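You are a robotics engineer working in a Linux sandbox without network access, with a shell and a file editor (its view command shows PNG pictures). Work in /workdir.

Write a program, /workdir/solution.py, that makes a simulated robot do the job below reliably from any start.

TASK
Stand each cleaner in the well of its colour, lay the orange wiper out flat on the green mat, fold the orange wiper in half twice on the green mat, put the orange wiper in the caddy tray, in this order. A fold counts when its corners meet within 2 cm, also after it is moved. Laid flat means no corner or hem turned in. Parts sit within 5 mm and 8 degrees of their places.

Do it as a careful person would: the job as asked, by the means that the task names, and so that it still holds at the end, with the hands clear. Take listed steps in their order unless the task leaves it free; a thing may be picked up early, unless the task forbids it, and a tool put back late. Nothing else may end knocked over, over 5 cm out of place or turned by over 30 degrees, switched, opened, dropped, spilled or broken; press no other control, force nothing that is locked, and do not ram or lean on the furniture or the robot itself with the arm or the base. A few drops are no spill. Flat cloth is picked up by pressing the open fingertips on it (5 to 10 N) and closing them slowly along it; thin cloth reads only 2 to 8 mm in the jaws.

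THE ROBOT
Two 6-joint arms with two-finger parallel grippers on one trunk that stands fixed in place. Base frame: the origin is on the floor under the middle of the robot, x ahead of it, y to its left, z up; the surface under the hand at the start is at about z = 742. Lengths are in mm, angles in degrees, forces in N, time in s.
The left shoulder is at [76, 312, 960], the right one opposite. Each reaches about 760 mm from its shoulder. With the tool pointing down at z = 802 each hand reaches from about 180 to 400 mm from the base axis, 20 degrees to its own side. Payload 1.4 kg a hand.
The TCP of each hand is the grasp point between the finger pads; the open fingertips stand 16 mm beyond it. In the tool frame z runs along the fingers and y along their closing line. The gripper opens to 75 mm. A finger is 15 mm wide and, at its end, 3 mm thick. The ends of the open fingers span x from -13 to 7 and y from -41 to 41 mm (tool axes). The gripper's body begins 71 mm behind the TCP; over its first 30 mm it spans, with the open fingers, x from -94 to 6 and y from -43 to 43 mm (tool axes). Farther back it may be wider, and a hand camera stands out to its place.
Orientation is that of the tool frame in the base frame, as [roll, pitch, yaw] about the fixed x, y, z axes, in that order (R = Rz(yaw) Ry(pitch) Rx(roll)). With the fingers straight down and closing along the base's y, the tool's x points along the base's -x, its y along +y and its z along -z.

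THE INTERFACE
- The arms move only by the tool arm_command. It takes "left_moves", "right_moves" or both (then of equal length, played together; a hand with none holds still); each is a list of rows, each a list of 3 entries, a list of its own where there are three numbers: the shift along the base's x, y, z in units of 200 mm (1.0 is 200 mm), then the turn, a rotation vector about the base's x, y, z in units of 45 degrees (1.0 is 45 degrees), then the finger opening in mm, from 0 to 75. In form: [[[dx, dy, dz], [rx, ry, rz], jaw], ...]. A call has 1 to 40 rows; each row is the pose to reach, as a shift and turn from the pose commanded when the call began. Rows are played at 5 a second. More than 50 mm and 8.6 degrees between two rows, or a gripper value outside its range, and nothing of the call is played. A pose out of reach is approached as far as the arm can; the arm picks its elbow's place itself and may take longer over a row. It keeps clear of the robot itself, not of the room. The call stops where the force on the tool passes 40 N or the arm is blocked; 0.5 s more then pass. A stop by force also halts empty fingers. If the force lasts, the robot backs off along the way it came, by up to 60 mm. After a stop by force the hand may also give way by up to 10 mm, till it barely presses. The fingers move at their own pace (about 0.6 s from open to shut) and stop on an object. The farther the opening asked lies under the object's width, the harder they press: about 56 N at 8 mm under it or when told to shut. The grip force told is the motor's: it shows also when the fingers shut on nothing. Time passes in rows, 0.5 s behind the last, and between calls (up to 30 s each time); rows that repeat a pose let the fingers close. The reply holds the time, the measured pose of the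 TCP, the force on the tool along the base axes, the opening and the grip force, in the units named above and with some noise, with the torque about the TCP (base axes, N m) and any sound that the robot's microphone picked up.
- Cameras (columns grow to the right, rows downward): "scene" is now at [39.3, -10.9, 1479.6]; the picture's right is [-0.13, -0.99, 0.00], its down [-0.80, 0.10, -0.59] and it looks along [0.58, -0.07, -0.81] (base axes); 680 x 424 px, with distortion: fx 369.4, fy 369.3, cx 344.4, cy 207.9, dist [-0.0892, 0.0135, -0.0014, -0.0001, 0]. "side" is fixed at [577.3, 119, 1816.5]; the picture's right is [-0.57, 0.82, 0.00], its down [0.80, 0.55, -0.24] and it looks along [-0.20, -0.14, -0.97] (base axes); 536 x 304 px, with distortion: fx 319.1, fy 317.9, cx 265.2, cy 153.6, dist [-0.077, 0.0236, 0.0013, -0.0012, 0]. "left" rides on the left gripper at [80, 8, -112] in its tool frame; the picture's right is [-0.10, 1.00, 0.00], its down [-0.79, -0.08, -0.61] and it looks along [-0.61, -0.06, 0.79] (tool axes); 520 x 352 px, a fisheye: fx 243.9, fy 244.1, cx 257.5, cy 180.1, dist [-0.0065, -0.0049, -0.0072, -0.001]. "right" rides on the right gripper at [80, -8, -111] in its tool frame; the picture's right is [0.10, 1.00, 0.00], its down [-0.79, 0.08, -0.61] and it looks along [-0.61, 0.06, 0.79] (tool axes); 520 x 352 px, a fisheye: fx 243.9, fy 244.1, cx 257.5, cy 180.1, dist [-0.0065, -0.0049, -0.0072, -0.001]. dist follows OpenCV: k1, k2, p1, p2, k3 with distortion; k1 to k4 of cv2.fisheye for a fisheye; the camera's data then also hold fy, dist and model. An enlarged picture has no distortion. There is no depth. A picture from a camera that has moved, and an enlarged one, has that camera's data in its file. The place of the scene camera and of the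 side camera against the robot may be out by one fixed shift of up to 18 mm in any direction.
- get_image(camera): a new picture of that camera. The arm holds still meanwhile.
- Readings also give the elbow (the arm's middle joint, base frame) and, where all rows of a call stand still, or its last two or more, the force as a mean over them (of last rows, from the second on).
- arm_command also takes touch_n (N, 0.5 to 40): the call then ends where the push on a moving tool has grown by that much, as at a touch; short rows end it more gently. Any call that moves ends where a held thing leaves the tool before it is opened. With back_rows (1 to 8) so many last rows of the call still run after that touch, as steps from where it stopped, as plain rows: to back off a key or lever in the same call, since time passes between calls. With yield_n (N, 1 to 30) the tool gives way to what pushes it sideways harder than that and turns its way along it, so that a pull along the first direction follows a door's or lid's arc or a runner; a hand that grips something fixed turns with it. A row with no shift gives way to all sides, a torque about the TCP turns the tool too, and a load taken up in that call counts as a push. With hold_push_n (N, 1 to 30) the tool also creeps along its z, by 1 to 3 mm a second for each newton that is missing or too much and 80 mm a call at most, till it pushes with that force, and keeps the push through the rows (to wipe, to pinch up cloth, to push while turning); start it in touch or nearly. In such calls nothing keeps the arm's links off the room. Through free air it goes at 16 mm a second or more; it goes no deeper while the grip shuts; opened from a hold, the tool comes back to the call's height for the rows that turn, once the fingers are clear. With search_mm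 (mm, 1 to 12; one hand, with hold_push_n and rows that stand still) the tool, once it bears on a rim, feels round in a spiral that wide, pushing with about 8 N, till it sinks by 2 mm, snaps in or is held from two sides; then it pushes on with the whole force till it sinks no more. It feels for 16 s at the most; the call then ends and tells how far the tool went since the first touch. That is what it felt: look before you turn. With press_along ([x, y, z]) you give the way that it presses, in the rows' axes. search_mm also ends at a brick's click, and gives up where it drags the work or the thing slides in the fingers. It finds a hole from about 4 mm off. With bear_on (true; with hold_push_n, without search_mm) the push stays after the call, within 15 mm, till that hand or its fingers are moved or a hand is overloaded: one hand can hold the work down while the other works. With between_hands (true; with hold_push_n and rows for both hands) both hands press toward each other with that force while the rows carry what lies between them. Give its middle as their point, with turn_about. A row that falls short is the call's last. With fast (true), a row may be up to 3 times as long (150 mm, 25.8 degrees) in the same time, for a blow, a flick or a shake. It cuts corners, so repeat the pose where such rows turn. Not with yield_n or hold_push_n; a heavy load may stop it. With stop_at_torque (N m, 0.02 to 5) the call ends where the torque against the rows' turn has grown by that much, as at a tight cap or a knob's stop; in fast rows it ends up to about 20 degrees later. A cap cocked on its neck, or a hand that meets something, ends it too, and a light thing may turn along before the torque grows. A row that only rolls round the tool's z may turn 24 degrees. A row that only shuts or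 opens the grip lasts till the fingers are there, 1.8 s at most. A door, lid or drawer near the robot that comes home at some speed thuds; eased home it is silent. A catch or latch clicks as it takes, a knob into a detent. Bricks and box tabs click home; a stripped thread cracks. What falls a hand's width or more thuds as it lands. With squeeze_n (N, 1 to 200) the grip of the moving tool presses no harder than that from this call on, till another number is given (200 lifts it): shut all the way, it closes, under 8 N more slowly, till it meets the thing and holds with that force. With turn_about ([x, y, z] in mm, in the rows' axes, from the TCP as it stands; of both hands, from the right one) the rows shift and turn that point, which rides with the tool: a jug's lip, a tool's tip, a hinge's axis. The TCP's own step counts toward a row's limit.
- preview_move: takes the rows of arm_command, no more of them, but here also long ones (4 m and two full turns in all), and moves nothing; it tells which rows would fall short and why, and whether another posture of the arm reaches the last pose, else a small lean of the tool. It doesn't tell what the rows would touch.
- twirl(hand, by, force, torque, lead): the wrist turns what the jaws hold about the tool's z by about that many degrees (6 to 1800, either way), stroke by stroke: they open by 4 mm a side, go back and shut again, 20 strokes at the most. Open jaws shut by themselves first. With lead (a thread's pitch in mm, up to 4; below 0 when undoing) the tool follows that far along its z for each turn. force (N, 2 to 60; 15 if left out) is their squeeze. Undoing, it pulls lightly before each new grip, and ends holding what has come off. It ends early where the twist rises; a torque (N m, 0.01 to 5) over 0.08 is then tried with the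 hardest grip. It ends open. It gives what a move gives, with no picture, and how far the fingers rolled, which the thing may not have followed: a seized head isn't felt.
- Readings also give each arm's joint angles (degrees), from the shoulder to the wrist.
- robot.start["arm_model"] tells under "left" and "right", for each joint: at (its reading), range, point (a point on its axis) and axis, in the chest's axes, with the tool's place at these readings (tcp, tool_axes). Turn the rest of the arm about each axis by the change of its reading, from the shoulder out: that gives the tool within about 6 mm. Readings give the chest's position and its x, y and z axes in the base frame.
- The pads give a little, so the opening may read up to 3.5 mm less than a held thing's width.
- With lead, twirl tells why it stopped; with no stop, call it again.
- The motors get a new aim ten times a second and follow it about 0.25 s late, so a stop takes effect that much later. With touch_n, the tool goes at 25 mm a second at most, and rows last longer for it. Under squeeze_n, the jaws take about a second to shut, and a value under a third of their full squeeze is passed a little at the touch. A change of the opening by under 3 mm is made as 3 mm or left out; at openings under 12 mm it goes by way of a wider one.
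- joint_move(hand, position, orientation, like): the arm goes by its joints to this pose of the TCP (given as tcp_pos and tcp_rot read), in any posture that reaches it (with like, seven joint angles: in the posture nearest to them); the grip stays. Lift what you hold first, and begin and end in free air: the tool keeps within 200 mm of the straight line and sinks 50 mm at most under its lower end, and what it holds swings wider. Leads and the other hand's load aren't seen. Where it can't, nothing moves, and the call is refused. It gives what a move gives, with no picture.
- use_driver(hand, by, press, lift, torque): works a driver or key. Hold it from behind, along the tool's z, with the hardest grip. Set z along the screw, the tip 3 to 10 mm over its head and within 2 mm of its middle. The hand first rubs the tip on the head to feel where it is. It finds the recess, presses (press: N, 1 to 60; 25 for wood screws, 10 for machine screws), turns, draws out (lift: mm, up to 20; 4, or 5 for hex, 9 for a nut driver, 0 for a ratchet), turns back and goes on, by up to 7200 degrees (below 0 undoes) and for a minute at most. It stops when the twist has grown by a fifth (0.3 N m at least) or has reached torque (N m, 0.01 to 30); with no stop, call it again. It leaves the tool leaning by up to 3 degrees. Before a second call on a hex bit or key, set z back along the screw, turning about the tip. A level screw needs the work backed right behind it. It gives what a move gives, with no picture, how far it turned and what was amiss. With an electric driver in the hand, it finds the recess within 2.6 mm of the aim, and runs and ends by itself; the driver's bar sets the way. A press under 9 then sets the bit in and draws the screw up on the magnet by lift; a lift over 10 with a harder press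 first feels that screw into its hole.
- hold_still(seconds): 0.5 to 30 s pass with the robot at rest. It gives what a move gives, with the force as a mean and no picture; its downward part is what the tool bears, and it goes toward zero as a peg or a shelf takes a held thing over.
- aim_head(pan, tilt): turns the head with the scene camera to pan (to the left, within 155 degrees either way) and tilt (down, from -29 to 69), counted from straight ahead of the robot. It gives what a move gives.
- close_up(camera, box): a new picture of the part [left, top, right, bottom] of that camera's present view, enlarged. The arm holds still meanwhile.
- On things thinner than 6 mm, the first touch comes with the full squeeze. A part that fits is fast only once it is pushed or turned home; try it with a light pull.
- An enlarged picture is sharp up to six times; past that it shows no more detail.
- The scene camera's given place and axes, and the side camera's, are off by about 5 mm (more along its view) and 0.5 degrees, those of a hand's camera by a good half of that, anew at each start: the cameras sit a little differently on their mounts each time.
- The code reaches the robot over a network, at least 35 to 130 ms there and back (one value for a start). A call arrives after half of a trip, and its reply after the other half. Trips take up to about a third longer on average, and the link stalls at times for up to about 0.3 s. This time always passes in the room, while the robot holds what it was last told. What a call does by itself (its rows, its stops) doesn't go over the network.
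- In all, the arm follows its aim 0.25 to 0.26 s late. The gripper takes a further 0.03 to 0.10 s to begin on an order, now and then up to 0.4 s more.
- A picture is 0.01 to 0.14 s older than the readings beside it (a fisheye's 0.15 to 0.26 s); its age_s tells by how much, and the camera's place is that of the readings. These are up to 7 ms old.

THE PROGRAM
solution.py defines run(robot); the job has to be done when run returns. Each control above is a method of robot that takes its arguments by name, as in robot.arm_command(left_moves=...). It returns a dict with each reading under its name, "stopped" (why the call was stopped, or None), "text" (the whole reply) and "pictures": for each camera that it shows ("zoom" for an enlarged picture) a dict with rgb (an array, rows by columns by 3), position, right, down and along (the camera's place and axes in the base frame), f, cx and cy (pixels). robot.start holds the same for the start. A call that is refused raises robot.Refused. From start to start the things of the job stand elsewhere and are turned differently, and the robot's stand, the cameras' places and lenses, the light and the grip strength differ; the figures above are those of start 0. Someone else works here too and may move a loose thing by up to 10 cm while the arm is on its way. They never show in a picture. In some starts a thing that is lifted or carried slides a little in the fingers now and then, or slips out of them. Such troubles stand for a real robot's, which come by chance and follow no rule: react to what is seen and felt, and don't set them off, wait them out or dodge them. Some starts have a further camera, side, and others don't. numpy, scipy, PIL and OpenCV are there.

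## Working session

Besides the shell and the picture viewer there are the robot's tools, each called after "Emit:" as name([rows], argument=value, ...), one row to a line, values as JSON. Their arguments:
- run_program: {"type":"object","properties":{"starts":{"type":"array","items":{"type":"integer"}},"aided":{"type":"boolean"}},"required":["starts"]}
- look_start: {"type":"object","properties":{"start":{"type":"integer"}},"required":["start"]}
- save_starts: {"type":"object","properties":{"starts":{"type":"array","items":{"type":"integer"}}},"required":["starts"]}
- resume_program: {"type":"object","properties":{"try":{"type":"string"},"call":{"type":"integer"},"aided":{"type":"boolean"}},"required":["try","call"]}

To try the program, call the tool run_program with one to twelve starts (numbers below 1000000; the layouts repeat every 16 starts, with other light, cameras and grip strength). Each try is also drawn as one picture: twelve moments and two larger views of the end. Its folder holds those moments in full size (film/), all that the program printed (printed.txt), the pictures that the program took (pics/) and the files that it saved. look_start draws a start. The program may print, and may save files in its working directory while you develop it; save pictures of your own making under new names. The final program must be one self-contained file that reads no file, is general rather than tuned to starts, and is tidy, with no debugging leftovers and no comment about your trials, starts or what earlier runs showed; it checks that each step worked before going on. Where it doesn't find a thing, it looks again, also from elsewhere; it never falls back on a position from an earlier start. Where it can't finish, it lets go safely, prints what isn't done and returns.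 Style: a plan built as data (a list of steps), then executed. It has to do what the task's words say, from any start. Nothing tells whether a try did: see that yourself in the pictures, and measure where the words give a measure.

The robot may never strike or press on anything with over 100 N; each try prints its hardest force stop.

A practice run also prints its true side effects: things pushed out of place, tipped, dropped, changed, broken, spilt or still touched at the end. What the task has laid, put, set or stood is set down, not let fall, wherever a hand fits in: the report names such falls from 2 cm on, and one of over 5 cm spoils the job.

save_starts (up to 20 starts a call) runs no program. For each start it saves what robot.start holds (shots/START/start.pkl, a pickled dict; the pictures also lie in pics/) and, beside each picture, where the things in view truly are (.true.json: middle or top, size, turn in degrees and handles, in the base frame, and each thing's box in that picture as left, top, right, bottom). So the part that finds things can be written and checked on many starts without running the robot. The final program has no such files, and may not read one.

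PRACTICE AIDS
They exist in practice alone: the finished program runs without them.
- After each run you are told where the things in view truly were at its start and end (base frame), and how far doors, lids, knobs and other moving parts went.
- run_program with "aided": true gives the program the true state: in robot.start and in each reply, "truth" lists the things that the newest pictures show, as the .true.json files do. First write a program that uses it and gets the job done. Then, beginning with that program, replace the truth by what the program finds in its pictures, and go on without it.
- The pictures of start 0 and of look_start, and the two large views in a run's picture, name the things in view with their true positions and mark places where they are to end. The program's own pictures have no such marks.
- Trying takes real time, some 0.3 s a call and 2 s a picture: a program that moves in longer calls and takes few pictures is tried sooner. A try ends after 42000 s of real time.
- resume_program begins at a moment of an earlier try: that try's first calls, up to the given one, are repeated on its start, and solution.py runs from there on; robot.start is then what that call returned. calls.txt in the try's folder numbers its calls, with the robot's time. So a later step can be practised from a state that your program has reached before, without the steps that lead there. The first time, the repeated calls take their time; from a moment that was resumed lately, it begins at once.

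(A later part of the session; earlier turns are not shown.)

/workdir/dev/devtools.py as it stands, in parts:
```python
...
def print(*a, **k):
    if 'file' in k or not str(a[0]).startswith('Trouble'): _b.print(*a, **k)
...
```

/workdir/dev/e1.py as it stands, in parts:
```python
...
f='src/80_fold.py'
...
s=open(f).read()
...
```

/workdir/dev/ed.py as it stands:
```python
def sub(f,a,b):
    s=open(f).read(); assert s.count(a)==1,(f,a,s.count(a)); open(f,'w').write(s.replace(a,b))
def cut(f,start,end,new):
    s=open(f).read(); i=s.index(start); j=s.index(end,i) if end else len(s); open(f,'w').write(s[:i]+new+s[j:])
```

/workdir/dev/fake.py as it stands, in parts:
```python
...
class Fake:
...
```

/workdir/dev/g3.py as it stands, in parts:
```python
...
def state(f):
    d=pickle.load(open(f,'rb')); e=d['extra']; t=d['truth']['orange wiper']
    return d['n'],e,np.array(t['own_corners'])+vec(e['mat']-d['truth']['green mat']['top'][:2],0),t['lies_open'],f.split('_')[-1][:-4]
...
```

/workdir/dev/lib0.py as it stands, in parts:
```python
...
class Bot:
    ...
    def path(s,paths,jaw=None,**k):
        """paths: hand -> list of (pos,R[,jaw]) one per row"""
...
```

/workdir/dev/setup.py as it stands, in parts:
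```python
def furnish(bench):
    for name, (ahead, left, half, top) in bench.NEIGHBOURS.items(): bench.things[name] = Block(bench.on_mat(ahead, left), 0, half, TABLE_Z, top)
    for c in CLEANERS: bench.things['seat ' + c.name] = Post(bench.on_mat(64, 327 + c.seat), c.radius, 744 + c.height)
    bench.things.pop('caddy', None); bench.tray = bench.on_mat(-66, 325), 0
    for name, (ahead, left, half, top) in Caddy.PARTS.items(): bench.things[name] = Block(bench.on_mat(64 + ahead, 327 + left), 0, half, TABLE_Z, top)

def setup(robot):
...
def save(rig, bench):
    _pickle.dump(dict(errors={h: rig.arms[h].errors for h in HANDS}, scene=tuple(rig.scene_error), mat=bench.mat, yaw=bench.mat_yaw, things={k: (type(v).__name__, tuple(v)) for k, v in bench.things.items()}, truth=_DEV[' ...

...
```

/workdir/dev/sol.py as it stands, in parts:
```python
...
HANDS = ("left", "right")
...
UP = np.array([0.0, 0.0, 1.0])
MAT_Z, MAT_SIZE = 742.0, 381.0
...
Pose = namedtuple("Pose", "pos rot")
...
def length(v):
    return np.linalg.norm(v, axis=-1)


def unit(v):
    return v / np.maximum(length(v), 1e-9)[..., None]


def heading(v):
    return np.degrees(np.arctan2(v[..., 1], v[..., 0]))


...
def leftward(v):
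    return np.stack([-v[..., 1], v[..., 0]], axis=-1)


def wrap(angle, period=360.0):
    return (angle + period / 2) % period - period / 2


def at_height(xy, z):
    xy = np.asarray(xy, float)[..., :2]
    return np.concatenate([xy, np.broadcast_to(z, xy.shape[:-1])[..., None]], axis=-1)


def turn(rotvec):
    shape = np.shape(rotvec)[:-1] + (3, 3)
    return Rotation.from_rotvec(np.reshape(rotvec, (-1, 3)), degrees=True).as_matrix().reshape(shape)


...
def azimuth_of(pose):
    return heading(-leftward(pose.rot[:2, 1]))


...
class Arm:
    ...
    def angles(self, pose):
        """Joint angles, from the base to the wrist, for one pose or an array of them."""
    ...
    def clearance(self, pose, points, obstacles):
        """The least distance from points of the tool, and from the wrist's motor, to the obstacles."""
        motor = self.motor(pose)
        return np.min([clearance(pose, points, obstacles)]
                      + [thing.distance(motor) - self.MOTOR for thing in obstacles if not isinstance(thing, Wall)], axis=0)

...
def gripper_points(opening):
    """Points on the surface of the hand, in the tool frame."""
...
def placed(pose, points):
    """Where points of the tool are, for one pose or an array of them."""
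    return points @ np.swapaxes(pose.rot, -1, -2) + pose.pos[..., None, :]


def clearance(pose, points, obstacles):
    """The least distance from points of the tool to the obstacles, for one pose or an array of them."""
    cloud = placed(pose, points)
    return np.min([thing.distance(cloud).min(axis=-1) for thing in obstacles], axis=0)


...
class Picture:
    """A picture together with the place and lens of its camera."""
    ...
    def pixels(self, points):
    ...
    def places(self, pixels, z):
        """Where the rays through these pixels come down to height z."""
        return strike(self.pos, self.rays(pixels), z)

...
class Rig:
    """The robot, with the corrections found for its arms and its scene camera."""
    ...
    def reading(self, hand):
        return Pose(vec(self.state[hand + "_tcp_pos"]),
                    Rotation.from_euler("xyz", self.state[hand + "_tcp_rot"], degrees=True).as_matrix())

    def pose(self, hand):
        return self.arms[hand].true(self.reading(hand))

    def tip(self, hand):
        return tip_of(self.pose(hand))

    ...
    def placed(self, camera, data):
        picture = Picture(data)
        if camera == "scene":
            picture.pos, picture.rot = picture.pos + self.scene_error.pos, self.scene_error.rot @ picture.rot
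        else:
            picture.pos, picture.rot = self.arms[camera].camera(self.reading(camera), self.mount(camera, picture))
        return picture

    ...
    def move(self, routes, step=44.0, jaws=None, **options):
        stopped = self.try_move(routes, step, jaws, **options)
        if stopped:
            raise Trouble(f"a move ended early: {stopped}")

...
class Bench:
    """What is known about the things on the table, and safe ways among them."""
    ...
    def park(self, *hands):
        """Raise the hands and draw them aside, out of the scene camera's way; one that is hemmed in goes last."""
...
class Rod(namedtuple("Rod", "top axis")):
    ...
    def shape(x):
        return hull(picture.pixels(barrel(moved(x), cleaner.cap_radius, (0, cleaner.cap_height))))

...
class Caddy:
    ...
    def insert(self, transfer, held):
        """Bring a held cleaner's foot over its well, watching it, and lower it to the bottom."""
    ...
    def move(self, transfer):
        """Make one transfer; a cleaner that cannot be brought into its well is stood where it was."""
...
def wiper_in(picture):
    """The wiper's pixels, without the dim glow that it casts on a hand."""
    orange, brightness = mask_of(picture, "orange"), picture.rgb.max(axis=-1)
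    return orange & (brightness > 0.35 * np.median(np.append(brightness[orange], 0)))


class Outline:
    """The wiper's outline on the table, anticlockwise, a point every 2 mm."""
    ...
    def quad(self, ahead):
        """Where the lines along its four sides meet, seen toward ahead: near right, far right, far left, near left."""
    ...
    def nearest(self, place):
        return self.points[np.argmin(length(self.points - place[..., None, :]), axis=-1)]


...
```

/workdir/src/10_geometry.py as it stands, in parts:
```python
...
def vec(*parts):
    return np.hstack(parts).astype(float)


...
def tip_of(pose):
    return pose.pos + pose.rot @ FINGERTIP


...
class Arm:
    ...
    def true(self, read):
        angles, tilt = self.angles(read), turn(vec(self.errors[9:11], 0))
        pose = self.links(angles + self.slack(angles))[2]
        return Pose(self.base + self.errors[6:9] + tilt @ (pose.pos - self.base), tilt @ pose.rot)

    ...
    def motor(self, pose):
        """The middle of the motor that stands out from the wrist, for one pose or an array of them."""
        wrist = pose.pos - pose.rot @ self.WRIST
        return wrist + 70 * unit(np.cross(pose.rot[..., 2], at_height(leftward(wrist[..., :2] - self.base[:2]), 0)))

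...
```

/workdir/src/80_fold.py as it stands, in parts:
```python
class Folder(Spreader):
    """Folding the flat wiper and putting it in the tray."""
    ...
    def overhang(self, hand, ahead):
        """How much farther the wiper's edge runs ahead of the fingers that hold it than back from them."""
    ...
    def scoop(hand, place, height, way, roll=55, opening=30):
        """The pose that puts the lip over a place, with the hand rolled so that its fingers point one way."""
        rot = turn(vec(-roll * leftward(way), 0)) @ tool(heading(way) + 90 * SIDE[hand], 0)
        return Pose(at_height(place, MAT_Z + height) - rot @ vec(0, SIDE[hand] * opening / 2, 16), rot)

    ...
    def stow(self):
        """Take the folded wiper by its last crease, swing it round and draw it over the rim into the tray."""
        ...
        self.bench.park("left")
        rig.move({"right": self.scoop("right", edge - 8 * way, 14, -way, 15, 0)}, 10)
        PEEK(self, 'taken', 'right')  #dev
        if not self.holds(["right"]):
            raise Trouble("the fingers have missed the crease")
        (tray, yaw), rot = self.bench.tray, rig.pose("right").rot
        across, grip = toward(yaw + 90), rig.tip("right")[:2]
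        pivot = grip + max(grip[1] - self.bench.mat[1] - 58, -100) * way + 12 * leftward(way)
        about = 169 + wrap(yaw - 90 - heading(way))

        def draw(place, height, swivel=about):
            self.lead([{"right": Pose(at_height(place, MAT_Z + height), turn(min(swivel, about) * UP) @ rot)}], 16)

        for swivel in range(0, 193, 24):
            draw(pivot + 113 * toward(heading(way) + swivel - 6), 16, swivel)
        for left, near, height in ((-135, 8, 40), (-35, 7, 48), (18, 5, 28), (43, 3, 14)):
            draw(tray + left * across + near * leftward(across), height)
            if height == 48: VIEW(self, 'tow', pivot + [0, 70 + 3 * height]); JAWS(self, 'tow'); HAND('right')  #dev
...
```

```bash
cd /workdir && (for k in 244 245 246 247 248 250 251 252 253 254 255; do python dev/rebuild.py 132 $k >/dev/null; done) & cd /workdir; for k in 256 257 258 259 260 261 262 263 264 265 266; do python dev/rebuild.py 137 $k > /dev/null; done; python dev/rebuild.py 137 267; wait; sed -n '/^class Arm/,/^def gripper_points/p' src/10_geometry.py | grep -v '^$' | head -75
```

```text
[356.30487752 -48.53728982] [360.0, -45.0, 742.0] [-0.4 -0.5  0.2  0.2 -0.1 -5.7 -1.6 -2.8  4.1  0.2 -0.3 -0.5 -0.3 -0.1
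 -0.2  0.6  1.7]
class Arm:
    """The joints of one arm, and how far the hand truly lies from its readings."""
    LIMITS = np.array([[-110.0, -60, 26, -88, -70, -118], [110, 118, 170, 88, 70, 118]])
    WRIST, MOTOR = vec(44.0, 0.0, 166.3), 42.0  # from the wrist to the TCP; the radius of the wrist's motor
    SAG = vec(0, 0.065, 0.1, 0.25, 0.7, 0)  # degrees for each N m that a joint bears
    # The errors are: six joint zeros, shift and tilt of the base, turn and shift of the camera.
    USUAL_ERRORS = vec(0, -0.6, 0.3, np.zeros(6), 0.1, -0.7, np.zeros(6))
    ERROR_SPREAD = vec(0.5, 0.5, 0.5, 1.3, 1.5, 3, 5, 5, 5, 0.2, 0.3, 0.3, 0.3, 0.3, 2.8, 2.8, 2.8)
    def __init__(self, hand):
        self.base = vec(60, 300 * SIDE[hand], 960)
        self.errors = self.USUAL_ERRORS
    def lower(self, by):
        """Take note that the hand is truly lower than was thought."""
        self.errors = self.errors - by * np.eye(len(self.errors))[8]
    def bearing(self, point):
        return heading(point[..., :2] - self.base[:2])
    def angles(self, pose):
        """Joint angles, from the base to the wrist, for one pose or an array of them."""
        upper_arm, forearm = 264.0, np.hypot(245.0, 60.0)
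        wrist = pose.pos - pose.rot @ self.WRIST - self.base
        swing = heading(wrist)
        hand = turn(-np.multiply.outer(swing, UP)) @ pose.rot * [-1, 1, -1]
        pitch = np.arctan2(hand[..., 0, 2], hand[..., 2, 2])
        out = length(wrist[..., :2]) - 20.0 + 74.0 * np.sin(pitch)
        rise = wrist[..., 2] + 74.0 * np.cos(pitch)
        bend = np.arccos(np.clip((out ** 2 + rise ** 2 - upper_arm ** 2 - forearm ** 2)
                                 / (2 * upper_arm * forearm), -1, 1))
        shoulder = np.arctan2(out, rise) - np.arctan2(forearm * np.sin(bend), upper_arm + forearm * np.cos(bend))
        elbow = bend + np.arctan2(60.0, 245.0)
        return np.degrees(np.stack([np.radians(swing), shoulder, elbow, pitch + np.pi - shoulder - elbow,
                                    -np.arcsin(np.clip(hand[..., 1, 2], -1, 1)),
                                    np.arctan2(hand[..., 1, 0], hand[..., 1, 1])], axis=-1))
    def links(self, angles):
        """Axis and place of each joint, and the pose of the tool."""
        axes, places, place, rot = [], [], self.base, np.eye(3)
        chain = ((2, (20, 0, 0)), (1, (0, 0, 264)), (1, (-60, 0, 245)),
                 (1, (0, 0, -74)), (0, (0, 0, 0)), (2, (-44, 0, -166.3)))
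        for angle, (axis, link) in zip(angles - [0, 0, 0, 180, 0, 0], chain):
            axes.append(rot[:, axis])
            places.append(place)
            rot = rot @ turn(angle * np.eye(3)[axis])
            place = place + rot @ link
        return np.array(axes), np.array(places), Pose(place, rot * [-1, 1, -1])
    def slack(self, angles):
        """How far the joints stand from their readings."""
        axes, places, pose = self.links(angles)
        centres = np.vstack([(places[1:4] + places[2:5]) / 2,
                             places[4] + [[0, 0, 30], [15, 0, 90]] @ pose.rot.T])
        moments = np.cross(centres - places[:, None], -0.00981 * UP) * vec(1.2, 1.0, 0.4, 0.4, 0.7)[:, None]
        return self.errors[:6] + self.SAG * np.triu(np.einsum("jmk,jk->jm", moments, axes), -1).sum(axis=1)
    def true(self, read):
        angles, tilt = self.angles(read), turn(vec(self.errors[9:11], 0))
        pose = self.links(angles + self.slack(angles))[2]
        return Pose(self.base + self.errors[6:9] + tilt @ (pose.pos - self.base), tilt @ pose.rot)
    def true_angles(self, pose):
        tilt = turn(vec(self.errors[9:11], 0))
        return self.angles(Pose(self.base + (pose.pos - self.base - self.errors[6:9]) @ tilt, tilt.T @ pose.rot))
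    def told(self, pose):
        """What the arm has to read for the hand to be truly at this pose."""
        angles = self.true_angles(pose)
        return self.links(angles - self.slack(angles))[2]
    def room(self, pose):
        """Degrees left to the nearest joint limit; below 0 if out of reach."""
        angles = self.true_angles(pose) - self.errors[:6]
        return np.minimum(angles - self.LIMITS[0], self.LIMITS[1] - angles).min(axis=-1)
    def motor(self, pose):
        """The middle of the motor that stands out from the wrist, for one pose or an array of them."""
        wrist = pose.pos - pose.rot @ self.WRIST
        return wrist + 70 * unit(np.cross(pose.rot[..., 2], at_height(leftward(wrist[..., :2] - self.base[:2]), 0)))
    def limbs(self, pose):
        """The upper arm, the forearm and the wrist, as obstacles to the other hand."""
        joints, motor = self.links(self.true_angles(pose))[1], self.motor(pose)
        return [Link(joints[1], joints[2], 60.0), Link(joints[2], joints[3], 55.0),
                Link(joints[3], motor, self.MOTOR), Link(joints[4], motor, self.MOTOR)]
    def clearance(self, pose, points, obstacles):
```

```bash
cd /workdir && cat dev/fake.py; cat > dev/off.py <<'E'
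# offline helpers on clean runs (state.pkl from rebuild.py)
import sys, glob, json, pickle, os
from PIL import Image
sys.path.insert(0,'/workdir/dev')
from fake import Fake
exec(''.join(l for f in sorted(glob.glob('/workdir/src/*.py')) for l in open(f) if not l.rstrip().endswith('#dev')))
exec(open('/workdir/dev/setup.py').read())
np.set_printoptions(precision=1, suppress=True, linewidth=200)
def load(f): return dict(json.load(open(f[:-4] + '.json')), rgb=np.array(Image.open(f).convert('RGB')))
def folder(k): return [d for d in sorted(glob.glob(f'/workdir/runs/*_start{k}')) if os.path.exists(d+'/state.pkl')][0]
def pics(k): return sorted(glob.glob(folder(k)+'/pics/*.png'), key=lambda f: int(os.path.basename(f).split('_')[0]))
def world(k):
    rig=Rig(Fake(k)); bench=Bench(rig); s=pickle.load(open(folder(k)+'/state.pkl','rb'))
    for h in HANDS: rig.arms[h].errors=s['errors'][h]
    rig.scene_error=Pose(*s['scene']); bench.mat,bench.mat_yaw=s['mat'],s['yaw']; furnish(bench)
    return rig,bench,Folder(bench)
def stages(k):
    P=pics(k); i=max(i for i,f in enumerate(P[:-1]) if f.endswith('left.png') and P[i+1].endswith('right.png'))
    return dict(zip('flat left right half half2 swung unpressed quarter survey quarter2 trail tray tray2 end'.split(),P[i-1:]))
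E
cat > dev/t6.py <<'E'
exec(open('/workdir/dev/off.py').read())
for k in map(int,sys.argv[1:]):
    rig,bench,w=world(k); shape=Outline(rig.placed('scene',load(stages(k)['quarter2']))); w.outline=lambda:shape; w.in_tray=lambda p,h:np.array([[0,-102.]])
    bench.park(*HANDS); out=[]; _l=w.lead
    def lead(*a,**kw):
        _l(*a,**kw); p=rig.pose('right'); out.append(f"{azimuth_of(p)%360:.0f}/{np.degrees(np.arccos(-p.rot[2,2])):.0f}")
        if len(sys.argv)==2: print(rig.tip('right'),out[-1],rig.arms['right'].angles(rig.reading('right')),min((round(float(rig.arms['right'].clearance(p,gripper_points(4),[t]))),n) for n,t in bench.things.items()))
    w.lead=lead; w.stow(); print(k,k%16,rig.arms['right'].errors[5].round(1),*out)
E
python dev/t6.py 267
```

```text
"""kinematic dry run of solution.py with a fake robot (no vision)"""
import sys,pickle,numpy as np,os
from scipy.spatial.transform import Rotation as Rt
class Fake:
    class Refused(Exception): pass
    def __init__(s,start): 
        s.start=pickle.load(open(f'/workdir/shots/{start}/start.pkl','rb')); s.s={k:v for k,v in s.start.items() if k!='pictures'}; s.check=None
    def arm_command(s,**k):
        for h in ('left','right'):
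            rows=k.get(h+'_moves')
            if not rows: continue
            p0=np.array(s.s[h+'_tcp_pos']); R0=Rt.from_euler('xyz',s.s[h+'_tcp_rot'],degrees=True); p,R=p0,R0
            for d,r,j in rows:
                pn=p0+200*np.array(d); Rn=Rt.from_rotvec(45*np.array(r),degrees=True)*R0
                if np.linalg.norm(pn-p)>50 or np.degrees((Rn*R.inv()).magnitude())>8.6: raise s.Refused('step')
                p,R=pn,Rn
                if s.check: s.check(h,p,R.as_matrix(),j)
            s.s[h+'_tcp_pos']=list(p); s.s[h+'_tcp_rot']=list(R.as_euler('xyz',degrees=True)); s.s[h+'_width']=max(j,3)
        s.s['t']+=.5+len(rows or k.get('left_moves'))/5
        return dict(s.s,stopped=None,text='')
    def __getattr__(s,n): return lambda **k: dict(s.s,stopped=None,text='',pictures=dict(s.start['pictures'],zoom=s.start['pictures']['scene']))
[ 323.5 -102.9  758. ] 359/15 [ 26.7  32.4 117.4  22.7  13.4 -22.7] (43, 'shelf')
[370.3 -99.1 758. ] 23/15 [26.  44.6 94.3 39.8 15.1  2.7] (104, 'shelf')
[411.5 -76.5 758. ] 47/15 [28.9 59.3 65.7 59.2 14.3 24.5] (174, 'shelf')
[440.  -39.2 758. ] 72/16 [32.7 72.7 38.  74.1 14.8 45.4] (142, 'wells')
[450.8   6.5 758. ] 88/18 [35.9 73.2 35.7 69.4 18.3 56.7] (114, 'seat grease pen')
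[442.1  52.7 757.9] 111/16 [42.2 70.5 40.5 63.5 15.8 74.1] (67, 'seat grease pen')
[415.4  91.3 757.9] 134/10 [49.8 68.9 44.  61.5  9.2 89.8] (32, 'seat grease pen')
[375.3 115.7 757.9] 157/1 [ 57.7  70.   42.5  66.8   0.9 105.2] (42, 'right rim')
[328.7 121.7 758. ] 159/5 [ 63.   70.8  41.2  72.1  -0.3 102.1] (35, 'right rim')
[283.1 141.6 782. ] 161/10 [ 65.2  66.9  42.3  74.4   9.6 101.6] (24, 'shelf')
[284.1 241.5 789.9] 169/20 [ 69.   62.9  51.6  46.5  10.1 105.3] (14, 'shelf')
[286.2 294.6 769.9] 168/27 [ 70.   74.5  35.6  43.8  12.1 103.4] (16, 'shelf')
[288.1 319.5 755.9] 179/43 [ 70.   67.4  64.3   5.9  14.2 109.9] (15, 'front rim')
[288.2 341.6 755.9] 179/35 [ 71.4  82.5  27.7  35.   11.2 110.4] (15, 'seat swab tube')
267 11 -5.7 359/15 23/15 47/15 72/16 88/18 111/16 134/10 157/1 159/5 161/10 169/20 168/27 179/43 179/35
```

```bash
cd /workdir && grep -n "ROBOT_BODY" -B1 -A4 src/10_geometry.py; sed -n '/    def clearance(self, pose/,/^def gripper_points/p' src/10_geometry.py | head -12; cat > dev/t7.py <<'E'
exec(open('/workdir/dev/off.py').read())
for k in map(int,sys.argv[1:]):
    rig,bench,w=world(k); q=Picture(load(stages(k)['trail'])); m=rig.mounts['right']; rot=q.rot@m.rot.T; read=Pose(q.pos-rot@m.pos,rot); p=rig.arms['right'].true(read)
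    print(k,k%16,tip_of(p)-vec(bench.tray[0],742),round(azimuth_of(p)%360),np.degrees(np.arcsin(p.rot[:2,2])),rig.arms['right'].angles(read),rig.arms['right'].motor(p),rig.arms['right'].errors[5].round(1), rig.lenses['scene']['position'])
E
python dev/t7.py 267 251 252 248 264 254; python dev/t6.py 251 252 248 264 254 262 256
```

```text
303-
304:ROBOT_BODY = {"shelf": Block(vec(0, 0), 0.0, (173.0, 410.0), 800.0, 868.0),
305-              "left shoulder": Post(vec(60, 300), 76.0, 1030.0), "right shoulder": Post(vec(60, -300), 76.0, 1030.0)}
306-TABLE = Block(vec(0, 0), 0.0, (2000.0, 2000.0), 0.0, MAT_Z)
    def clearance(self, pose, points, obstacles):
        """The least distance from points of the tool, and from the wrist's motor, to the obstacles."""
        motor = self.motor(pose)
        return np.min([clearance(pose, points, obstacles)]
                      + [thing.distance(motor) - self.MOTOR for thing in obstacles if not isinstance(thing, Wall)], axis=0)

    def camera(self, read, mount):
        """The true pose of a camera that is said to sit at mount in the tool frame."""
        pose = self.true(read)
        return Pose(pose.pos + pose.rot @ (mount.pos + self.errors[14:]),
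                    pose.rot @ turn(self.errors[11:14]) @ mount.rot)

267 11 [ 0.6 50.1 21.9] 113 [ 5.  47.7] [70.2 69.9 55.3  6.2 10.2 55.1] [266.7 263.4 960.6] -5.7 [  28.1    7.2 1468.2]
251 11 [-2.7 49.4 13.4] 178 [-1.  41.8] [ 70.1  69.7  57.5  12.2  14.6 108.9] [270.  254.1 935.8] -4.9 [  33.7  -11.9 1473.9]
252 12 [-1.8 49.3 21.5] 179 [ 0.  34.3] [ 69.9  73.2  44.3  29.3  12.5 102.6] [265.1 279.3 950.7] 2.5 [  25.2   16.5 1467.1]
248 8 [-1.  48.8 22.2] 168 [-2.5 26.1] [68.2 69.2 46.7 40.7 12.6 94.8] [280.4 265.1 959.4] 3.5 [  26.    13.6 1467.2]
264 8 [-2.6 46.9 17.8] 168 [-2.5 26.3] [68.1 69.2 47.8 39.7 12.7 94.7] [278.  271.3 955.1] 3.6 [  29.5    1.5 1469.2]
254 14 [-0.6 49.3 21. ] 160 [11.2 31.5] [67.5 69.7 51.6 25.4  0.  91.1] [274.7 257.7 951.7] -0.1 [  32.4    2.2 1471.9]
251 11 -4.9 359/15 23/15 47/15 72/16 87/14 111/16 134/10 157/1 168/8 169/6 169/20 167/35 179/43 179/43
252 12 2.5 357/15 21/15 45/15 69/10 94/2 108/7 132/11 155/1 169/5 170/8 179/13 168/27 179/35 179/43
248 8 3.5 359/15 23/15 47/15 71/15 86/11 110/8 144/6 167/10 169/15 170/12 169/7 169/20 179/20 179/27
264 8 3.6 357/15 21/15 45/15 69/15 94/5 117/5 141/5 165/10 169/15 170/12 169/7 169/20 179/20 179/27
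254 14 -0.1 358/15 22/15 46/15 71/14 86/14 110/17 142/5 156/5 168/12 167/11 168/16 169/20 170/27 159/35
262 6 1.2 0/15 24/15 48/15 72/15 96/15 120/15 144/10 167/16 169/15 170/16 170/8 169/7 169/14 169/14
256 0 0.7 356/15 20/15 44/15 68/15 93/11 117/7 140/10 154/10 159/10 168/12 168/7 168/16 169/13 169/20
```

```bash
cd /workdir && python - <<'E'
from PIL import Image
im=Image.open('runs/137_start267/film.png'); print(im.size); w,h=im.size
im.resize((w*2//3,h*2//3)).save('v/m.png')
E
```

```text
(1280, 1000)
```

View /workdir/v/m.png

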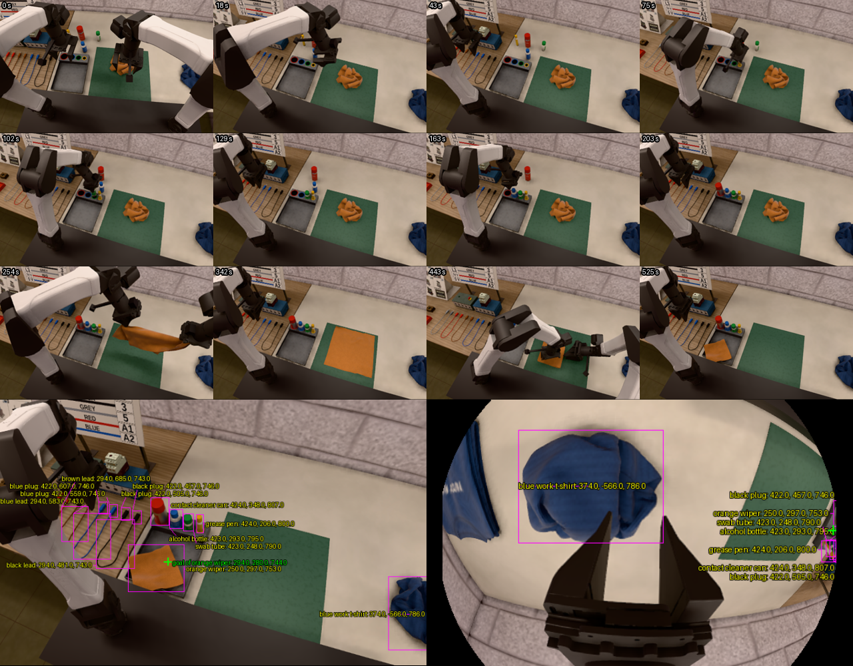

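```bash
cd /workdir && cat > dev/t8.py <<'E'
exec(open('/workdir/dev/off.py').read())
rng=np.random.default_rng(1); stiff=eval(sys.argv[1])
for k in range(244,268):
    e=world(k)[0].arms['right'].errors
    rig,bench,w=world(267); shape=Outline(rig.placed('scene',load(stages(267)['quarter2']))); w.outline=lambda:shape; w.in_tray=lambda p,h:np.array([[0,-98.]])
    rig.arms['right'].errors=e; bench.mat=bench.mat+rng.normal(0,3,2); bench.mat_yaw=rng.normal(0,.5); furnish(bench); bench.tray=bench.tray[0],rng.normal(0,1.5)
    w.hold_down=lambda *a:0; w.gather=lambda edge,i:rig.move({'right':w.scoop('right',edge,30,i)},jaws={'right':0}); bench.park('left'); bench.park=lambda *a:0
    out=[]; _l=w.lead
    def lead(legs,step,*a):
        _l(legs,step,stiff); p=rig.pose('right'); c=min((round(float(rig.arms['right'].clearance(p,gripper_points(4),[t]))),n) for n,t in bench.things.items()); out.append(f"{azimuth_of(p)%360:.0f}/{np.degrees(np.arccos(-p.rot[2,2])):.0f}"+(f'({c[0]}{c[1][:6]})' if c[0]<12 else ''))
    w.lead=lead
    try: w.stow()
    except Trouble as t: out.append(str(t))
    print(k,f'{e[5]:.0f}',*out[8:])
E
python dev/t8.py 0,0,0 > /tmp/a.txt & python dev/t8.py 0,0,3 > /tmp/b.txt; wait; paste /tmp/a.txt /tmp/b.txt
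```

```text
244 -2 167/5 168/8 167/21 177/27 177/35 188/35	244 -2 167/5 168/8 167/21 165/35 177/35 163/43(6seat s)
245 -1 170/10 171/8 170/13 169/27 180/35 168/35	245 -1 170/10 171/8 170/13 169/27 180/35 168/35
246 1 170/5 171/8 180/13 169/27 180/35 180/35	246 1 170/5 171/8 170/20 169/27 168/35 180/35
247 3 170/10 172/13 180/21 169/27 168/35 180/35	247 3 170/10 171/8 170/20 169/27 168/35 180/35
248 4 168/5 170/8 179/13 168/27 178/35 178/35	248 4 168/5 169/6 168/20 168/27 178/35 178/35
249 1 170/5 172/8 181/13 133/40 102/44 131/48(5wells)	249 1 170/5 171/5 155/47 162/60 169/35 169/35
250 -0 168/5 171/16 148/23 132/41 100/44 178/35	250 -0 168/5 171/16 156/40 138/54 166/35(10seat s) 165/43(7seat s)
251 -5 167/5 159/11 147/24 131/41 115/40 176/51(5front )	251 -5 167/5 169/12 155/40 141/46 165/35(11seat s) 164/43(7seat s)
252 3 170/5 171/8 180/20 180/27 168/35 180/35	252 3 170/5 171/8 155/47 140/53 168/35 180/43
253 1 169/10 171/12 169/23 179/20 179/27 167/35	253 1 169/10 170/11 169/23 168/27 168/27 179/35
254 -0 167/5 169/8 148/24 177/27 177/35 177/43(11seat s)	254 -0 167/5 169/8 155/40 138/54 166/35(9seat s) 164/43(6seat s)
255 -3 168/5 169/8 168/21 167/27 178/35 178/35	255 -3 168/5 169/8 168/21 167/27 178/35 178/35
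256 1 168/5 169/8 167/21 178/27 177/35 189/35	256 1 168/5 169/8 167/21 166/35 177/35 189/35
257 -5 167/11 170/13 167/24 166/27 177/35 115/40	257 -5 167/10 168/8 167/24 166/27 177/35 165/35(8seat s)
258 -2 168/5 170/8 168/20 178/27 178/35 190/35	258 -2 168/5 169/6 168/20 167/35 178/35 165/43(7seat s)
259 -2 167/5 169/8 167/21 177/27 177/35 189/35	259 -2 167/5 169/8 167/21 166/28 177/35 164/43(6seat s)
260 -1 169/8 171/8 170/20 169/27 168/35 180/35	260 -1 170/5 170/5 170/20 169/27 168/35 180/35
261 -2 168/11 171/13 169/23 168/27(7shelf) 178/35(11shelf) 178/35(11shelf)	261 -2 168/10 171/13 169/23 168/27(7shelf) 167/35(9shelf) 167/35(9shelf)
262 1 171/10 172/12 170/23 180/20 180/27 169/35	262 1 170/10 171/10 170/23 159/28 169/35 169/35
263 2 169/10 170/12 168/14 167/27 178/35 178/35	263 2 168/10 170/12 168/14 167/27 178/35 178/35
264 4 167/5 168/8 177/13 177/27 177/35 188/35	264 4 167/5 168/6 167/21 166/28 177/35 163/43(5seat s)
265 1 169/6 170/8 179/13 168/27 179/35 179/35	265 1 169/5 169/6 169/20 168/27 179/35 179/35
266 0 169/5 170/11 169/20 168/35 179/35 179/43	266 0 169/5 170/3 169/20 168/35 179/35 166/43(9seat s)
267 -6 165/5 157/11 146/24 165/28 175/35 174/43(8seat s)	267 -6 165/5 159/25 154/40 140/46 163/36(9seat s) 174/43(8seat s)
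```

```bash
cd /workdir && cat > dev/e1.py <<'E'
from ed import *
f='src/80_fold.py'
sub(f,'''        about = 169 + wrap(yaw - 90 - heading(way))
''','''        about = np.interp(tray[1], (200, 270), (169, 178)) + wrap(yaw - 90 - heading(way))  # as the wrist allows
''')
sub(f,'''            self.lead([{"right": Pose(at_height(place, MAT_Z + height), turn(min(swivel, about) * UP) @ rot)}], 16)
''','''            tip = vec(max(place[0], 289), place[1], MAT_Z + height)  # clear of the robot's own shelf
            self.lead([{"right": Pose(tip, turn(min(swivel, about) * UP) @ rot)}], 16, (0, 0, 2.5))
''')
E
PYTHONPATH=dev python dev/e1.py; python dev/t8.py 0,0,0 > /tmp/a.txt & python dev/t8.py 0,0,2.5 > /tmp/b.txt; wait; paste /tmp/a.txt /tmp/b.txt
```

```text
244 -2 166/5 167/9 176/20 175/35 175/35 187/35	244 -2 174/14 176/6 176/20 175/35 175/35 175/43(10seat s)
245 -1 169/10 170/8 179/13 179/27 179/35 179/35	245 -1 176/19 178/12 179/13 179/27 179/35 179/35
246 1 169/5 170/8 179/13 179/27 179/35 179/35	246 1 177/13 179/5 179/13 179/27 179/35 179/35
247 3 178/12 179/10 179/13 179/27 179/35 190/35	247 3 178/12 179/10 179/13 179/27 179/35 190/35
248 4 177/11 178/7 178/13 177/27 177/35 177/35	248 4 177/11 178/7 178/13 177/27 177/35 177/35
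249 1 170/5 171/8 180/13 179/27 179/35 179/35(11seat s)	249 1 176/19 179/6 180/13 179/27 179/35 179/35(11seat s)
250 -0 168/6 169/8 177/20 177/27 189/35 189/35	250 -0 175/16 177/6 177/20 177/27 189/35 189/35
251 -5 166/7 168/9 166/21 176/27 176/35 175/43(7seat s)	251 -5 166/7 168/9 166/21 176/27 176/35 175/43(7seat s)
252 3 169/6 170/8 179/20 179/27 179/35 191/35	252 3 177/13 179/5 179/20 179/27 179/35 191/35
253 1 177/16 179/12 178/13 178/20 178/27 190/35	253 1 177/16 179/12 178/13 178/20 178/27 190/35
254 -0 166/5 168/9 176/20 176/27 176/35 188/35	254 -0 174/16 176/6 176/20 176/27 176/35 188/35
255 -3 167/5 168/8 167/21 177/27 177/35 189/35	255 -3 174/19 168/8 177/20 177/27 177/35 189/35
256 1 167/5 168/8 177/20 177/27 176/35 188/35	256 1 175/13 177/5 177/20 177/27 176/35 188/35
257 -5 165/11 167/9 176/13 176/27 176/35 187/35	257 -5 173/18 176/11 176/13 176/27 176/35 187/35
258 -2 167/5 169/8 167/21 177/27 177/35 189/35	258 -2 174/19 177/6 177/20 177/27 177/35 189/35
259 -2 166/5 168/9 176/20 176/27 176/35 187/35	259 -2 174/16 176/6 176/20 176/27 176/35 187/35
260 -1 168/8 170/8 169/20 179/27 179/35 179/35	260 -1 176/19 179/10 179/13 179/27 179/35 179/35
261 -2 167/8 169/8 178/13 177/27 190/43 189/35	261 -2 174/19 177/11 178/13 177/27 190/43 189/35
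262 1 170/10 179/10 179/13 179/27 179/27 179/35(11seat s)	262 1 177/16 179/10 179/13 179/27 179/27 179/35(11seat s)
263 2 177/11 178/11 177/13 177/27 177/35 189/35	263 2 177/11 178/11 177/13 177/27 177/35 189/35
264 4 176/10 177/7 176/13 176/27 176/35 187/35	264 4 176/10 177/7 176/13 176/27 176/35 187/35
265 1 168/6 169/8 178/13 178/27 178/35 178/35	265 1 176/16 177/6 178/13 178/27 178/35 178/35
266 0 167/7 169/3 168/21 178/35 178/35 178/43(10seat s)	266 0 175/19 178/6 178/20 178/35 178/35 178/43(10seat s)
267 -6 164/7 166/9 164/21 174/27 174/35 173/43(6seat s)	267 -6 171/18 166/9 164/21 174/27 174/35 173/43(6seat s)
```

```bash
cd /workdir && cat > dev/t9.py <<'E'
exec(open('/workdir/dev/off.py').read())
res=dict(zip(range(244,268),(8,13,8,24,11,26,13,9,8,11,15,19,13,18,26,14,22,11,15,None,11,29,13,11)))
def mm(shape):
    c=shape.quad(0); return length(np.roll(c,-1,axis=0)-c).round().astype(int), length(shape.nearest(c)-c).round().astype(int)
def sethand(rig,h,f):
    d=load(f); q=Picture(d); m=rig.mounts[h]; rot=q.rot@m.rot.T; rig.state[h+'_tcp_pos']=q.pos-rot@m.pos; rig.state[h+'_tcp_rot']=Rotation.from_matrix(rot).as_euler('xyz',degrees=True); return rig.placed(h,d)
if __name__=='__main__':
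  for k in res:
    if not res[k]: continue
    rig,bench,w=world(k); S=stages(k); O=lambda n:Outline(rig.placed('scene',load(S[n])))
    f,h,q=O('flat'),O('half'),O('quarter'); P={hd:sethand(rig,hd,S[hd]) for hd in HANDS}; rig.look=lambda c:P[c]
    c=f.quad(0); ahead=leftward(unit(c[:2].mean(0)-c[2:].mean(0)))
    hc=h.quad(0); sk=[round(float(wrap(heading(hc[1]-hc[0])-heading(hc[2]-hc[1])+90))),round(float(wrap(heading(hc[2]-hc[3])-heading(hc[2]-hc[1])+90)))]
    print(k,f'{res[k]:2d} | {f.share:.3f}',*mm(f),[round(w.overhang(hd,ahead)) for hd in HANDS],f'| {h.share:.3f}',*mm(h),sk,f'| {q.share:.3f}',mm(q)[1][3])
E
python dev/t9.py; python - <<'E'
exec(open('/workdir/dev/off.py').read())
rows=[]
for k in (265,260):
    rig,bench,w=world(k); S=stages(k); ims=[]
    for n in ('flat','half','swung','unpressed'):
        p=rig.placed('scene',load(S[n])); c=Outline(p).quad(0)
        ctr={'flat':(c[1]*.75+c[0]*.25),'half':c[0],'swung':c[3],'unpressed':c[3]}[n]; u,v=p.pixels(at_height(ctr,745)).astype(int)
        ims.append(cv2.resize(np.pad(p.rgb,((60,60),(60,60),(0,0)))[v:v+120,u:u+120],(352,352),interpolation=cv2.INTER_CUBIC))
    ims.insert(1,load(S['right'])['rgb'][:,:352]); rows.append(np.hstack(ims))
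Image.fromarray(np.vstack(rows)).save('/workdir/v/m.png')
E
```

```text
244  8 | 0.977 [297 294 289 296] [10 10  6  4] [-7, 0] | 0.502 [150 298 149 297] [ 8 13  2  7] [-3, -2] | 0.260 1
245 13 | 0.987 [296 291 298 294] [3 6 4 3] [-3, -3] | 0.503 [156 296 143 298] [ 5 14  1  5] [-2, -3] | 0.253 6
246  8 | 0.976 [295 290 292 295] [3 3 6 7] [-14, -2] | 0.495 [149 289 150 296] [ 4 11  1 13] [0, -3] | 0.251 3
247 24 | 0.995 [298 290 299 297] [4 6 4 4] [10, -9] | 0.513 [154 298 149 298] [ 8 10  1  5] [-1, -1] | 0.253 1
248 11 | 0.960 [294 284 290 295] [9 0 4 3] [-2, -8] | 0.489 [146 291 147 296] [ 5 10  1  6] [1, -1] | 0.246 4
249 26 | 0.988 [297 294 296 293] [5 4 1 4] [-2, 0] | 0.506 [151 299 149 298] [ 4 14  1  3] [-1, -1] | 0.251 1
250 13 | 0.975 [295 292 295 294] [6 6 6 4] [-8, -7] | 0.500 [151 296 145 298] [ 4 11  2  4] [-1, -2] | 0.257 4
251  9 | 0.981 [295 290 297 293] [5 4 3 5] [-4, -1] | 0.497 [146 293 150 299] [5 9 0 7] [1, -1] | 0.252 5
252  8 | 0.966 [299 291 288 287] [4 2 4 1] [-11, 2] | 0.485 [150 285 144 296] [7 9 1 8] [1, -3] | 0.249 2
253 11 | 0.985 [298 287 297 298] [3 2 4 7] [-2, -1] | 0.509 [152 294 150 301] [ 6 11  2  7] [1, -2] | 0.259 2
254 15 | 0.986 [297 288 295 297] [ 5  3  1 10] [-3, -2] | 0.499 [150 290 147 303] [ 6 10  1  5] [2, -3] | 0.257 8
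255 19 | 0.938 [295 272 285 296] [ 1  5  5 13] [-6, -5] | 0.479 [145 282 145 298] [6 6 1 8] [3, -4] | 0.251 2
256 13 | 0.963 [293 285 289 295] [4 4 3 4] [-1, 0] | 0.493 [150 290 145 299] [9 7 1 8] [0, -4] | 0.245 2
257 18 | 0.960 [275 290 301 297] [5 3 6 7] [-4, 2] | 0.500 [150 300 145 296] [ 3 13  1  6] [-3, -2] | 0.250 1
258 26 | 0.969 [280 295 299 294] [ 3  1  5 14] [2, -3] | 0.508 [152 298 147 302] [ 9 13  1  6] [-1, -3] | 0.253 6
259 14 | 0.992 [302 289 293 298] [5 4 4 5] [-10, 2] | 0.511 [152 298 148 303] [ 5 12  1  8] [0, -3] | 0.255 5
260 22 | 0.986 [298 289 296 295] [6 8 5 2] [-4, 5] | 0.504 [150 296 147 302] [ 7 12  0  5] [0, -2] | 0.249 5
261 11 | 0.985 [298 292 296 292] [7 5 5 5] [-5, -6] | 0.500 [154 298 143 294] [ 4 14  2  3] [-2, -1] | 0.249 4
262 15 | 0.963 [277 290 298 300] [ 6  1  5 10] [-12, -10] | 0.494 [148 293 147 302] [11 11  5 11] [0, -3] | 0.257 3
264 11 | 0.990 [295 294 296 296] [8 3 5 5] [-4, 0] | 0.502 [147 294 153 297] [ 3 10  1  8] [1, 0] | 0.257 4
265 29 | 0.957 [285 282 298 297] [6 3 3 8] [9, 6] | 0.493 [148 298 145 293] [7 6 1 4] [-1, 0] | 0.251 7
266 13 | 0.973 [296 284 296 293] [5 4 2 2] [-13, -2] | 0.503 [149 293 150 304] [ 6 11  4 11] [1, -3] | 0.256 4
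267 11 | 0.981 [295 287 299 293] [3 1 5 2] [-1, -6] | 0.501 [150 293 148 296] [ 5 12  1  4] [0, -2] | 0.254 2
```

View /workdir/v/m.png

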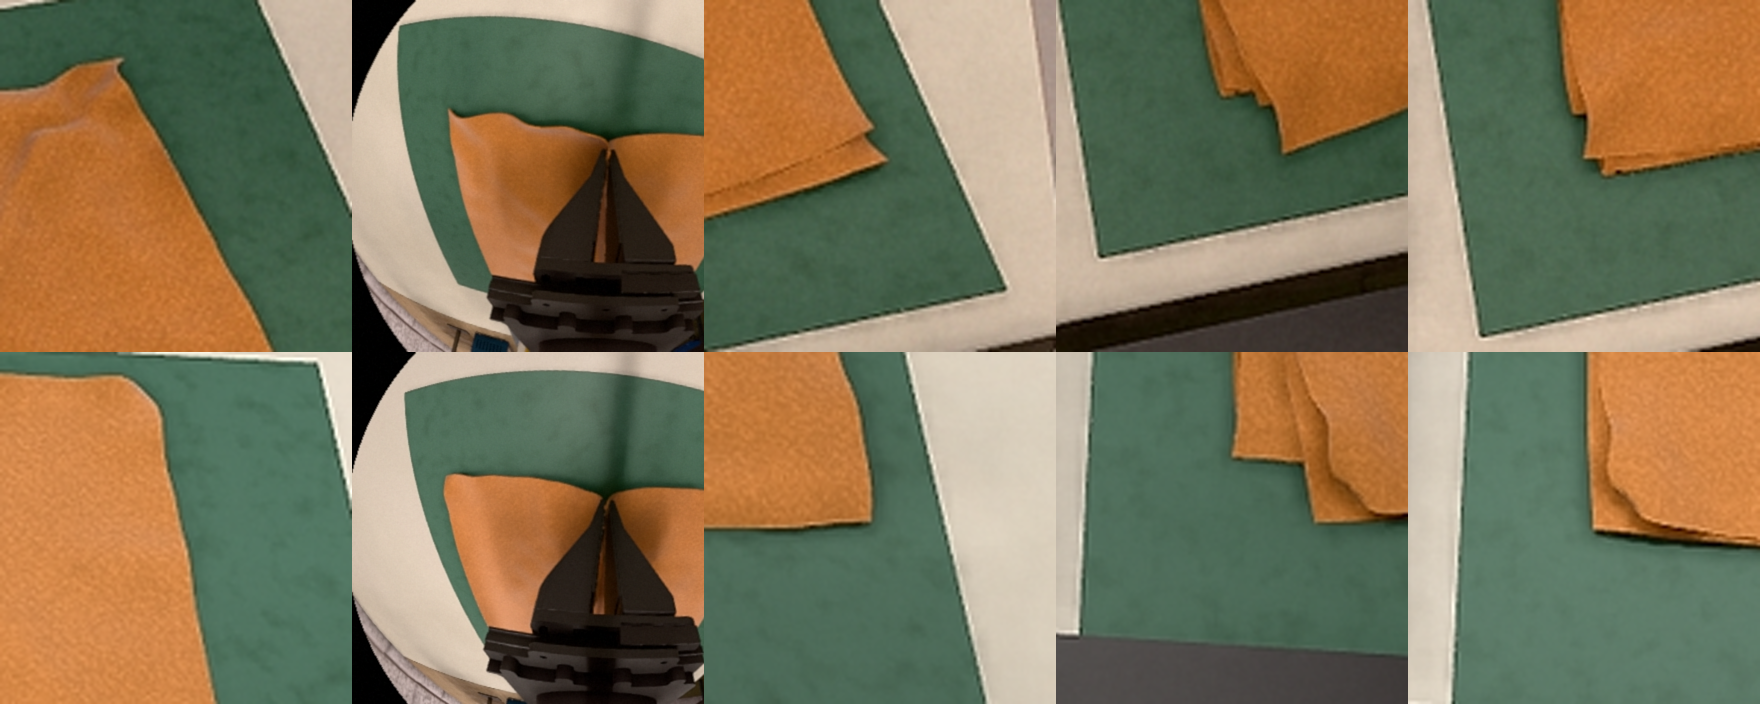

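```bash
cd /workdir && ls runs | sed 's/_start.*//' | uniq -c | tail -22 | tr '\n' ' '; ls runs/*/dev.log | wc -l; cat dev/ov4.py; cat > dev/t10.py <<'E'
__name__='x'; exec(open('/workdir/dev/t9.py').read())
for k in res:
    if not res[k]: continue
    rig,bench,w=world(k); S=stages(k); f=Outline(rig.placed('scene',load(S['flat']))); c=f.quad(0); ahead=leftward(unit(c[:2].mean(0)-c[2:].mean(0))); out=[]
    for hand in HANDS:
        picture=sethand(rig,hand,S[hand]); cloth = ndimage.binary_opening(wiper_in(picture), iterations=3)
        points = picture.places(np.argwhere(cloth)[:, ::-1], MAT_Z + 3) - rig.tip(hand)[:2]
        spans = np.sort(points[(abs(points @ leftward(ahead)) < 45) & (length(points) < 172)] @ ahead)
        out.append(f'{spans[4]:.0f} {spans[-5]:.0f} tot {spans[-5]-spans[4]:.0f} z {rig.tip(hand)[2]-742:.0f}')
    print(k,res[k],*out,sep=' | ')
E
python dev/t10.py
```

```text
      1 115      12 116       1 117       1 118       1 119       1 120       1 121       1 122       1 123       1 124       1 125       1 126       1 127       1 128       1 129       1 130      12 131      12 132       1 134       1 135       1 136      12 137 413
import re,sys,glob,pickle,numpy as np
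from sol import *
rows={'left':[],'right':[]}
for r in sys.argv[1:]:
  for d in sorted(glob.glob(f'../runs/{r}_start*')):
    L=open(d+'/dev.log').read().split('\n')
    ev=[(i,re.search(r'overhang (\w+) \[(.*?)\] (\S+)',l)) for i,l in enumerate(L) if 'overhang' in l]
    for (i,m),f in zip(ev,sorted(glob.glob(d+'/my/*_over.pkl'))):
        p=pickle.load(open(f,'rb')); T=p['truth']; c=np.array(T['orange wiper']['own_corners'],float); tip=p['extra']['place']; h=m.group(1)
        s=pickle.load(open(d+'/state.pkl','rb')); c[:,:2]+=s['mat']-np.array(T['green mat']['top'][:2])
        c=c[np.argsort(-SIDE[h]*c[:,1])[:2]]; c=c[np.argsort(c[:,0])]
        dist=length(c-tip)
        nxt=next((l for l in L[i:] if '== half' in l or 'TROUBLE' in l),''); res=''
        if '== half' in nxt:
            k=np.array(eval(re.search(r'C (\[\[.*?\]\])',nxt).group(1)),float); c0=np.array(T['orange wiper']['own_corners'],float)
            o=np.argsort(-SIDE[h]*c0[:,1])[:2]; o=o[np.argsort(c0[o,0])]; res=f'{k[o[0],0]-k[o[1],0]:+.0f}'
        rows[h].append((float(m.group(3)),f"{d[-3:]} m{float(m.group(3)):+.0f} t{dist[0]:.0f},{dist[1]:.0f} z{c[1,2]-743:.0f} {res or 'rej'}"))
for h in rows: print(h, ' | '.join(s for v,s in sorted(rows[h]) if v>9 or v<-6)); print(len(rows[h]), [s.split()[-1] for v,s in sorted(rows[h]) if -6<=v<=9])
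244 | 8 | -131 131 tot 262 z 18 | -134 137 tot 270 z 28
245 | 13 | -137 141 tot 277 z 28 | -136 135 tot 271 z 30
246 | 8 | -136 129 tot 264 z 21 | -132 133 tot 265 z 29
247 | 24 | -124 140 tot 264 z 24 | -134 128 tot 262 z 33
248 | 11 | -136 141 tot 277 z 30 | -139 134 tot 273 z 31
249 | 26 | -133 137 tot 270 z 27 | -135 138 tot 273 z 30
250 | 13 | -135 134 tot 269 z 19 | -140 137 tot 277 z 33
251 | 9 | -131 134 tot 265 z 25 | -130 132 tot 262 z 27
252 | 8 | -136 133 tot 269 z 24 | -133 138 tot 271 z 30
253 | 11 | -132 138 tot 270 z 25 | -131 133 tot 263 z 30
254 | 15 | -135 139 tot 274 z 24 | -133 134 tot 267 z 31
255 | 19 | -135 136 tot 271 z 23 | -137 135 tot 272 z 29
256 | 13 | -130 136 tot 266 z 24 | -131 133 tot 264 z 30
257 | 18 | -138 140 tot 278 z 23 | -131 137 tot 268 z 29
258 | 26 | -133 142 tot 275 z 34 | -132 132 tot 263 z 30
259 | 14 | -137 134 tot 272 z 24 | -127 132 tot 259 z 26
260 | 22 | -133 137 tot 270 z 23 | -128 136 tot 265 z 29
261 | 11 | -134 137 tot 271 z 26 | -134 132 tot 266 z 29
262 | 15 | -139 134 tot 274 z 24 | -132 124 tot 256 z 31
264 | 11 | -130 132 tot 262 z 23 | -130 134 tot 264 z 31
265 | 29 | -132 148 tot 280 z 29 | -118 127 tot 245 z 26
266 | 13 | -131 124 tot 255 z 22 | -131 132 tot 264 z 28
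267 | 11 | -130 137 tot 267 z 26 | -137 134 tot 271 z 32
```

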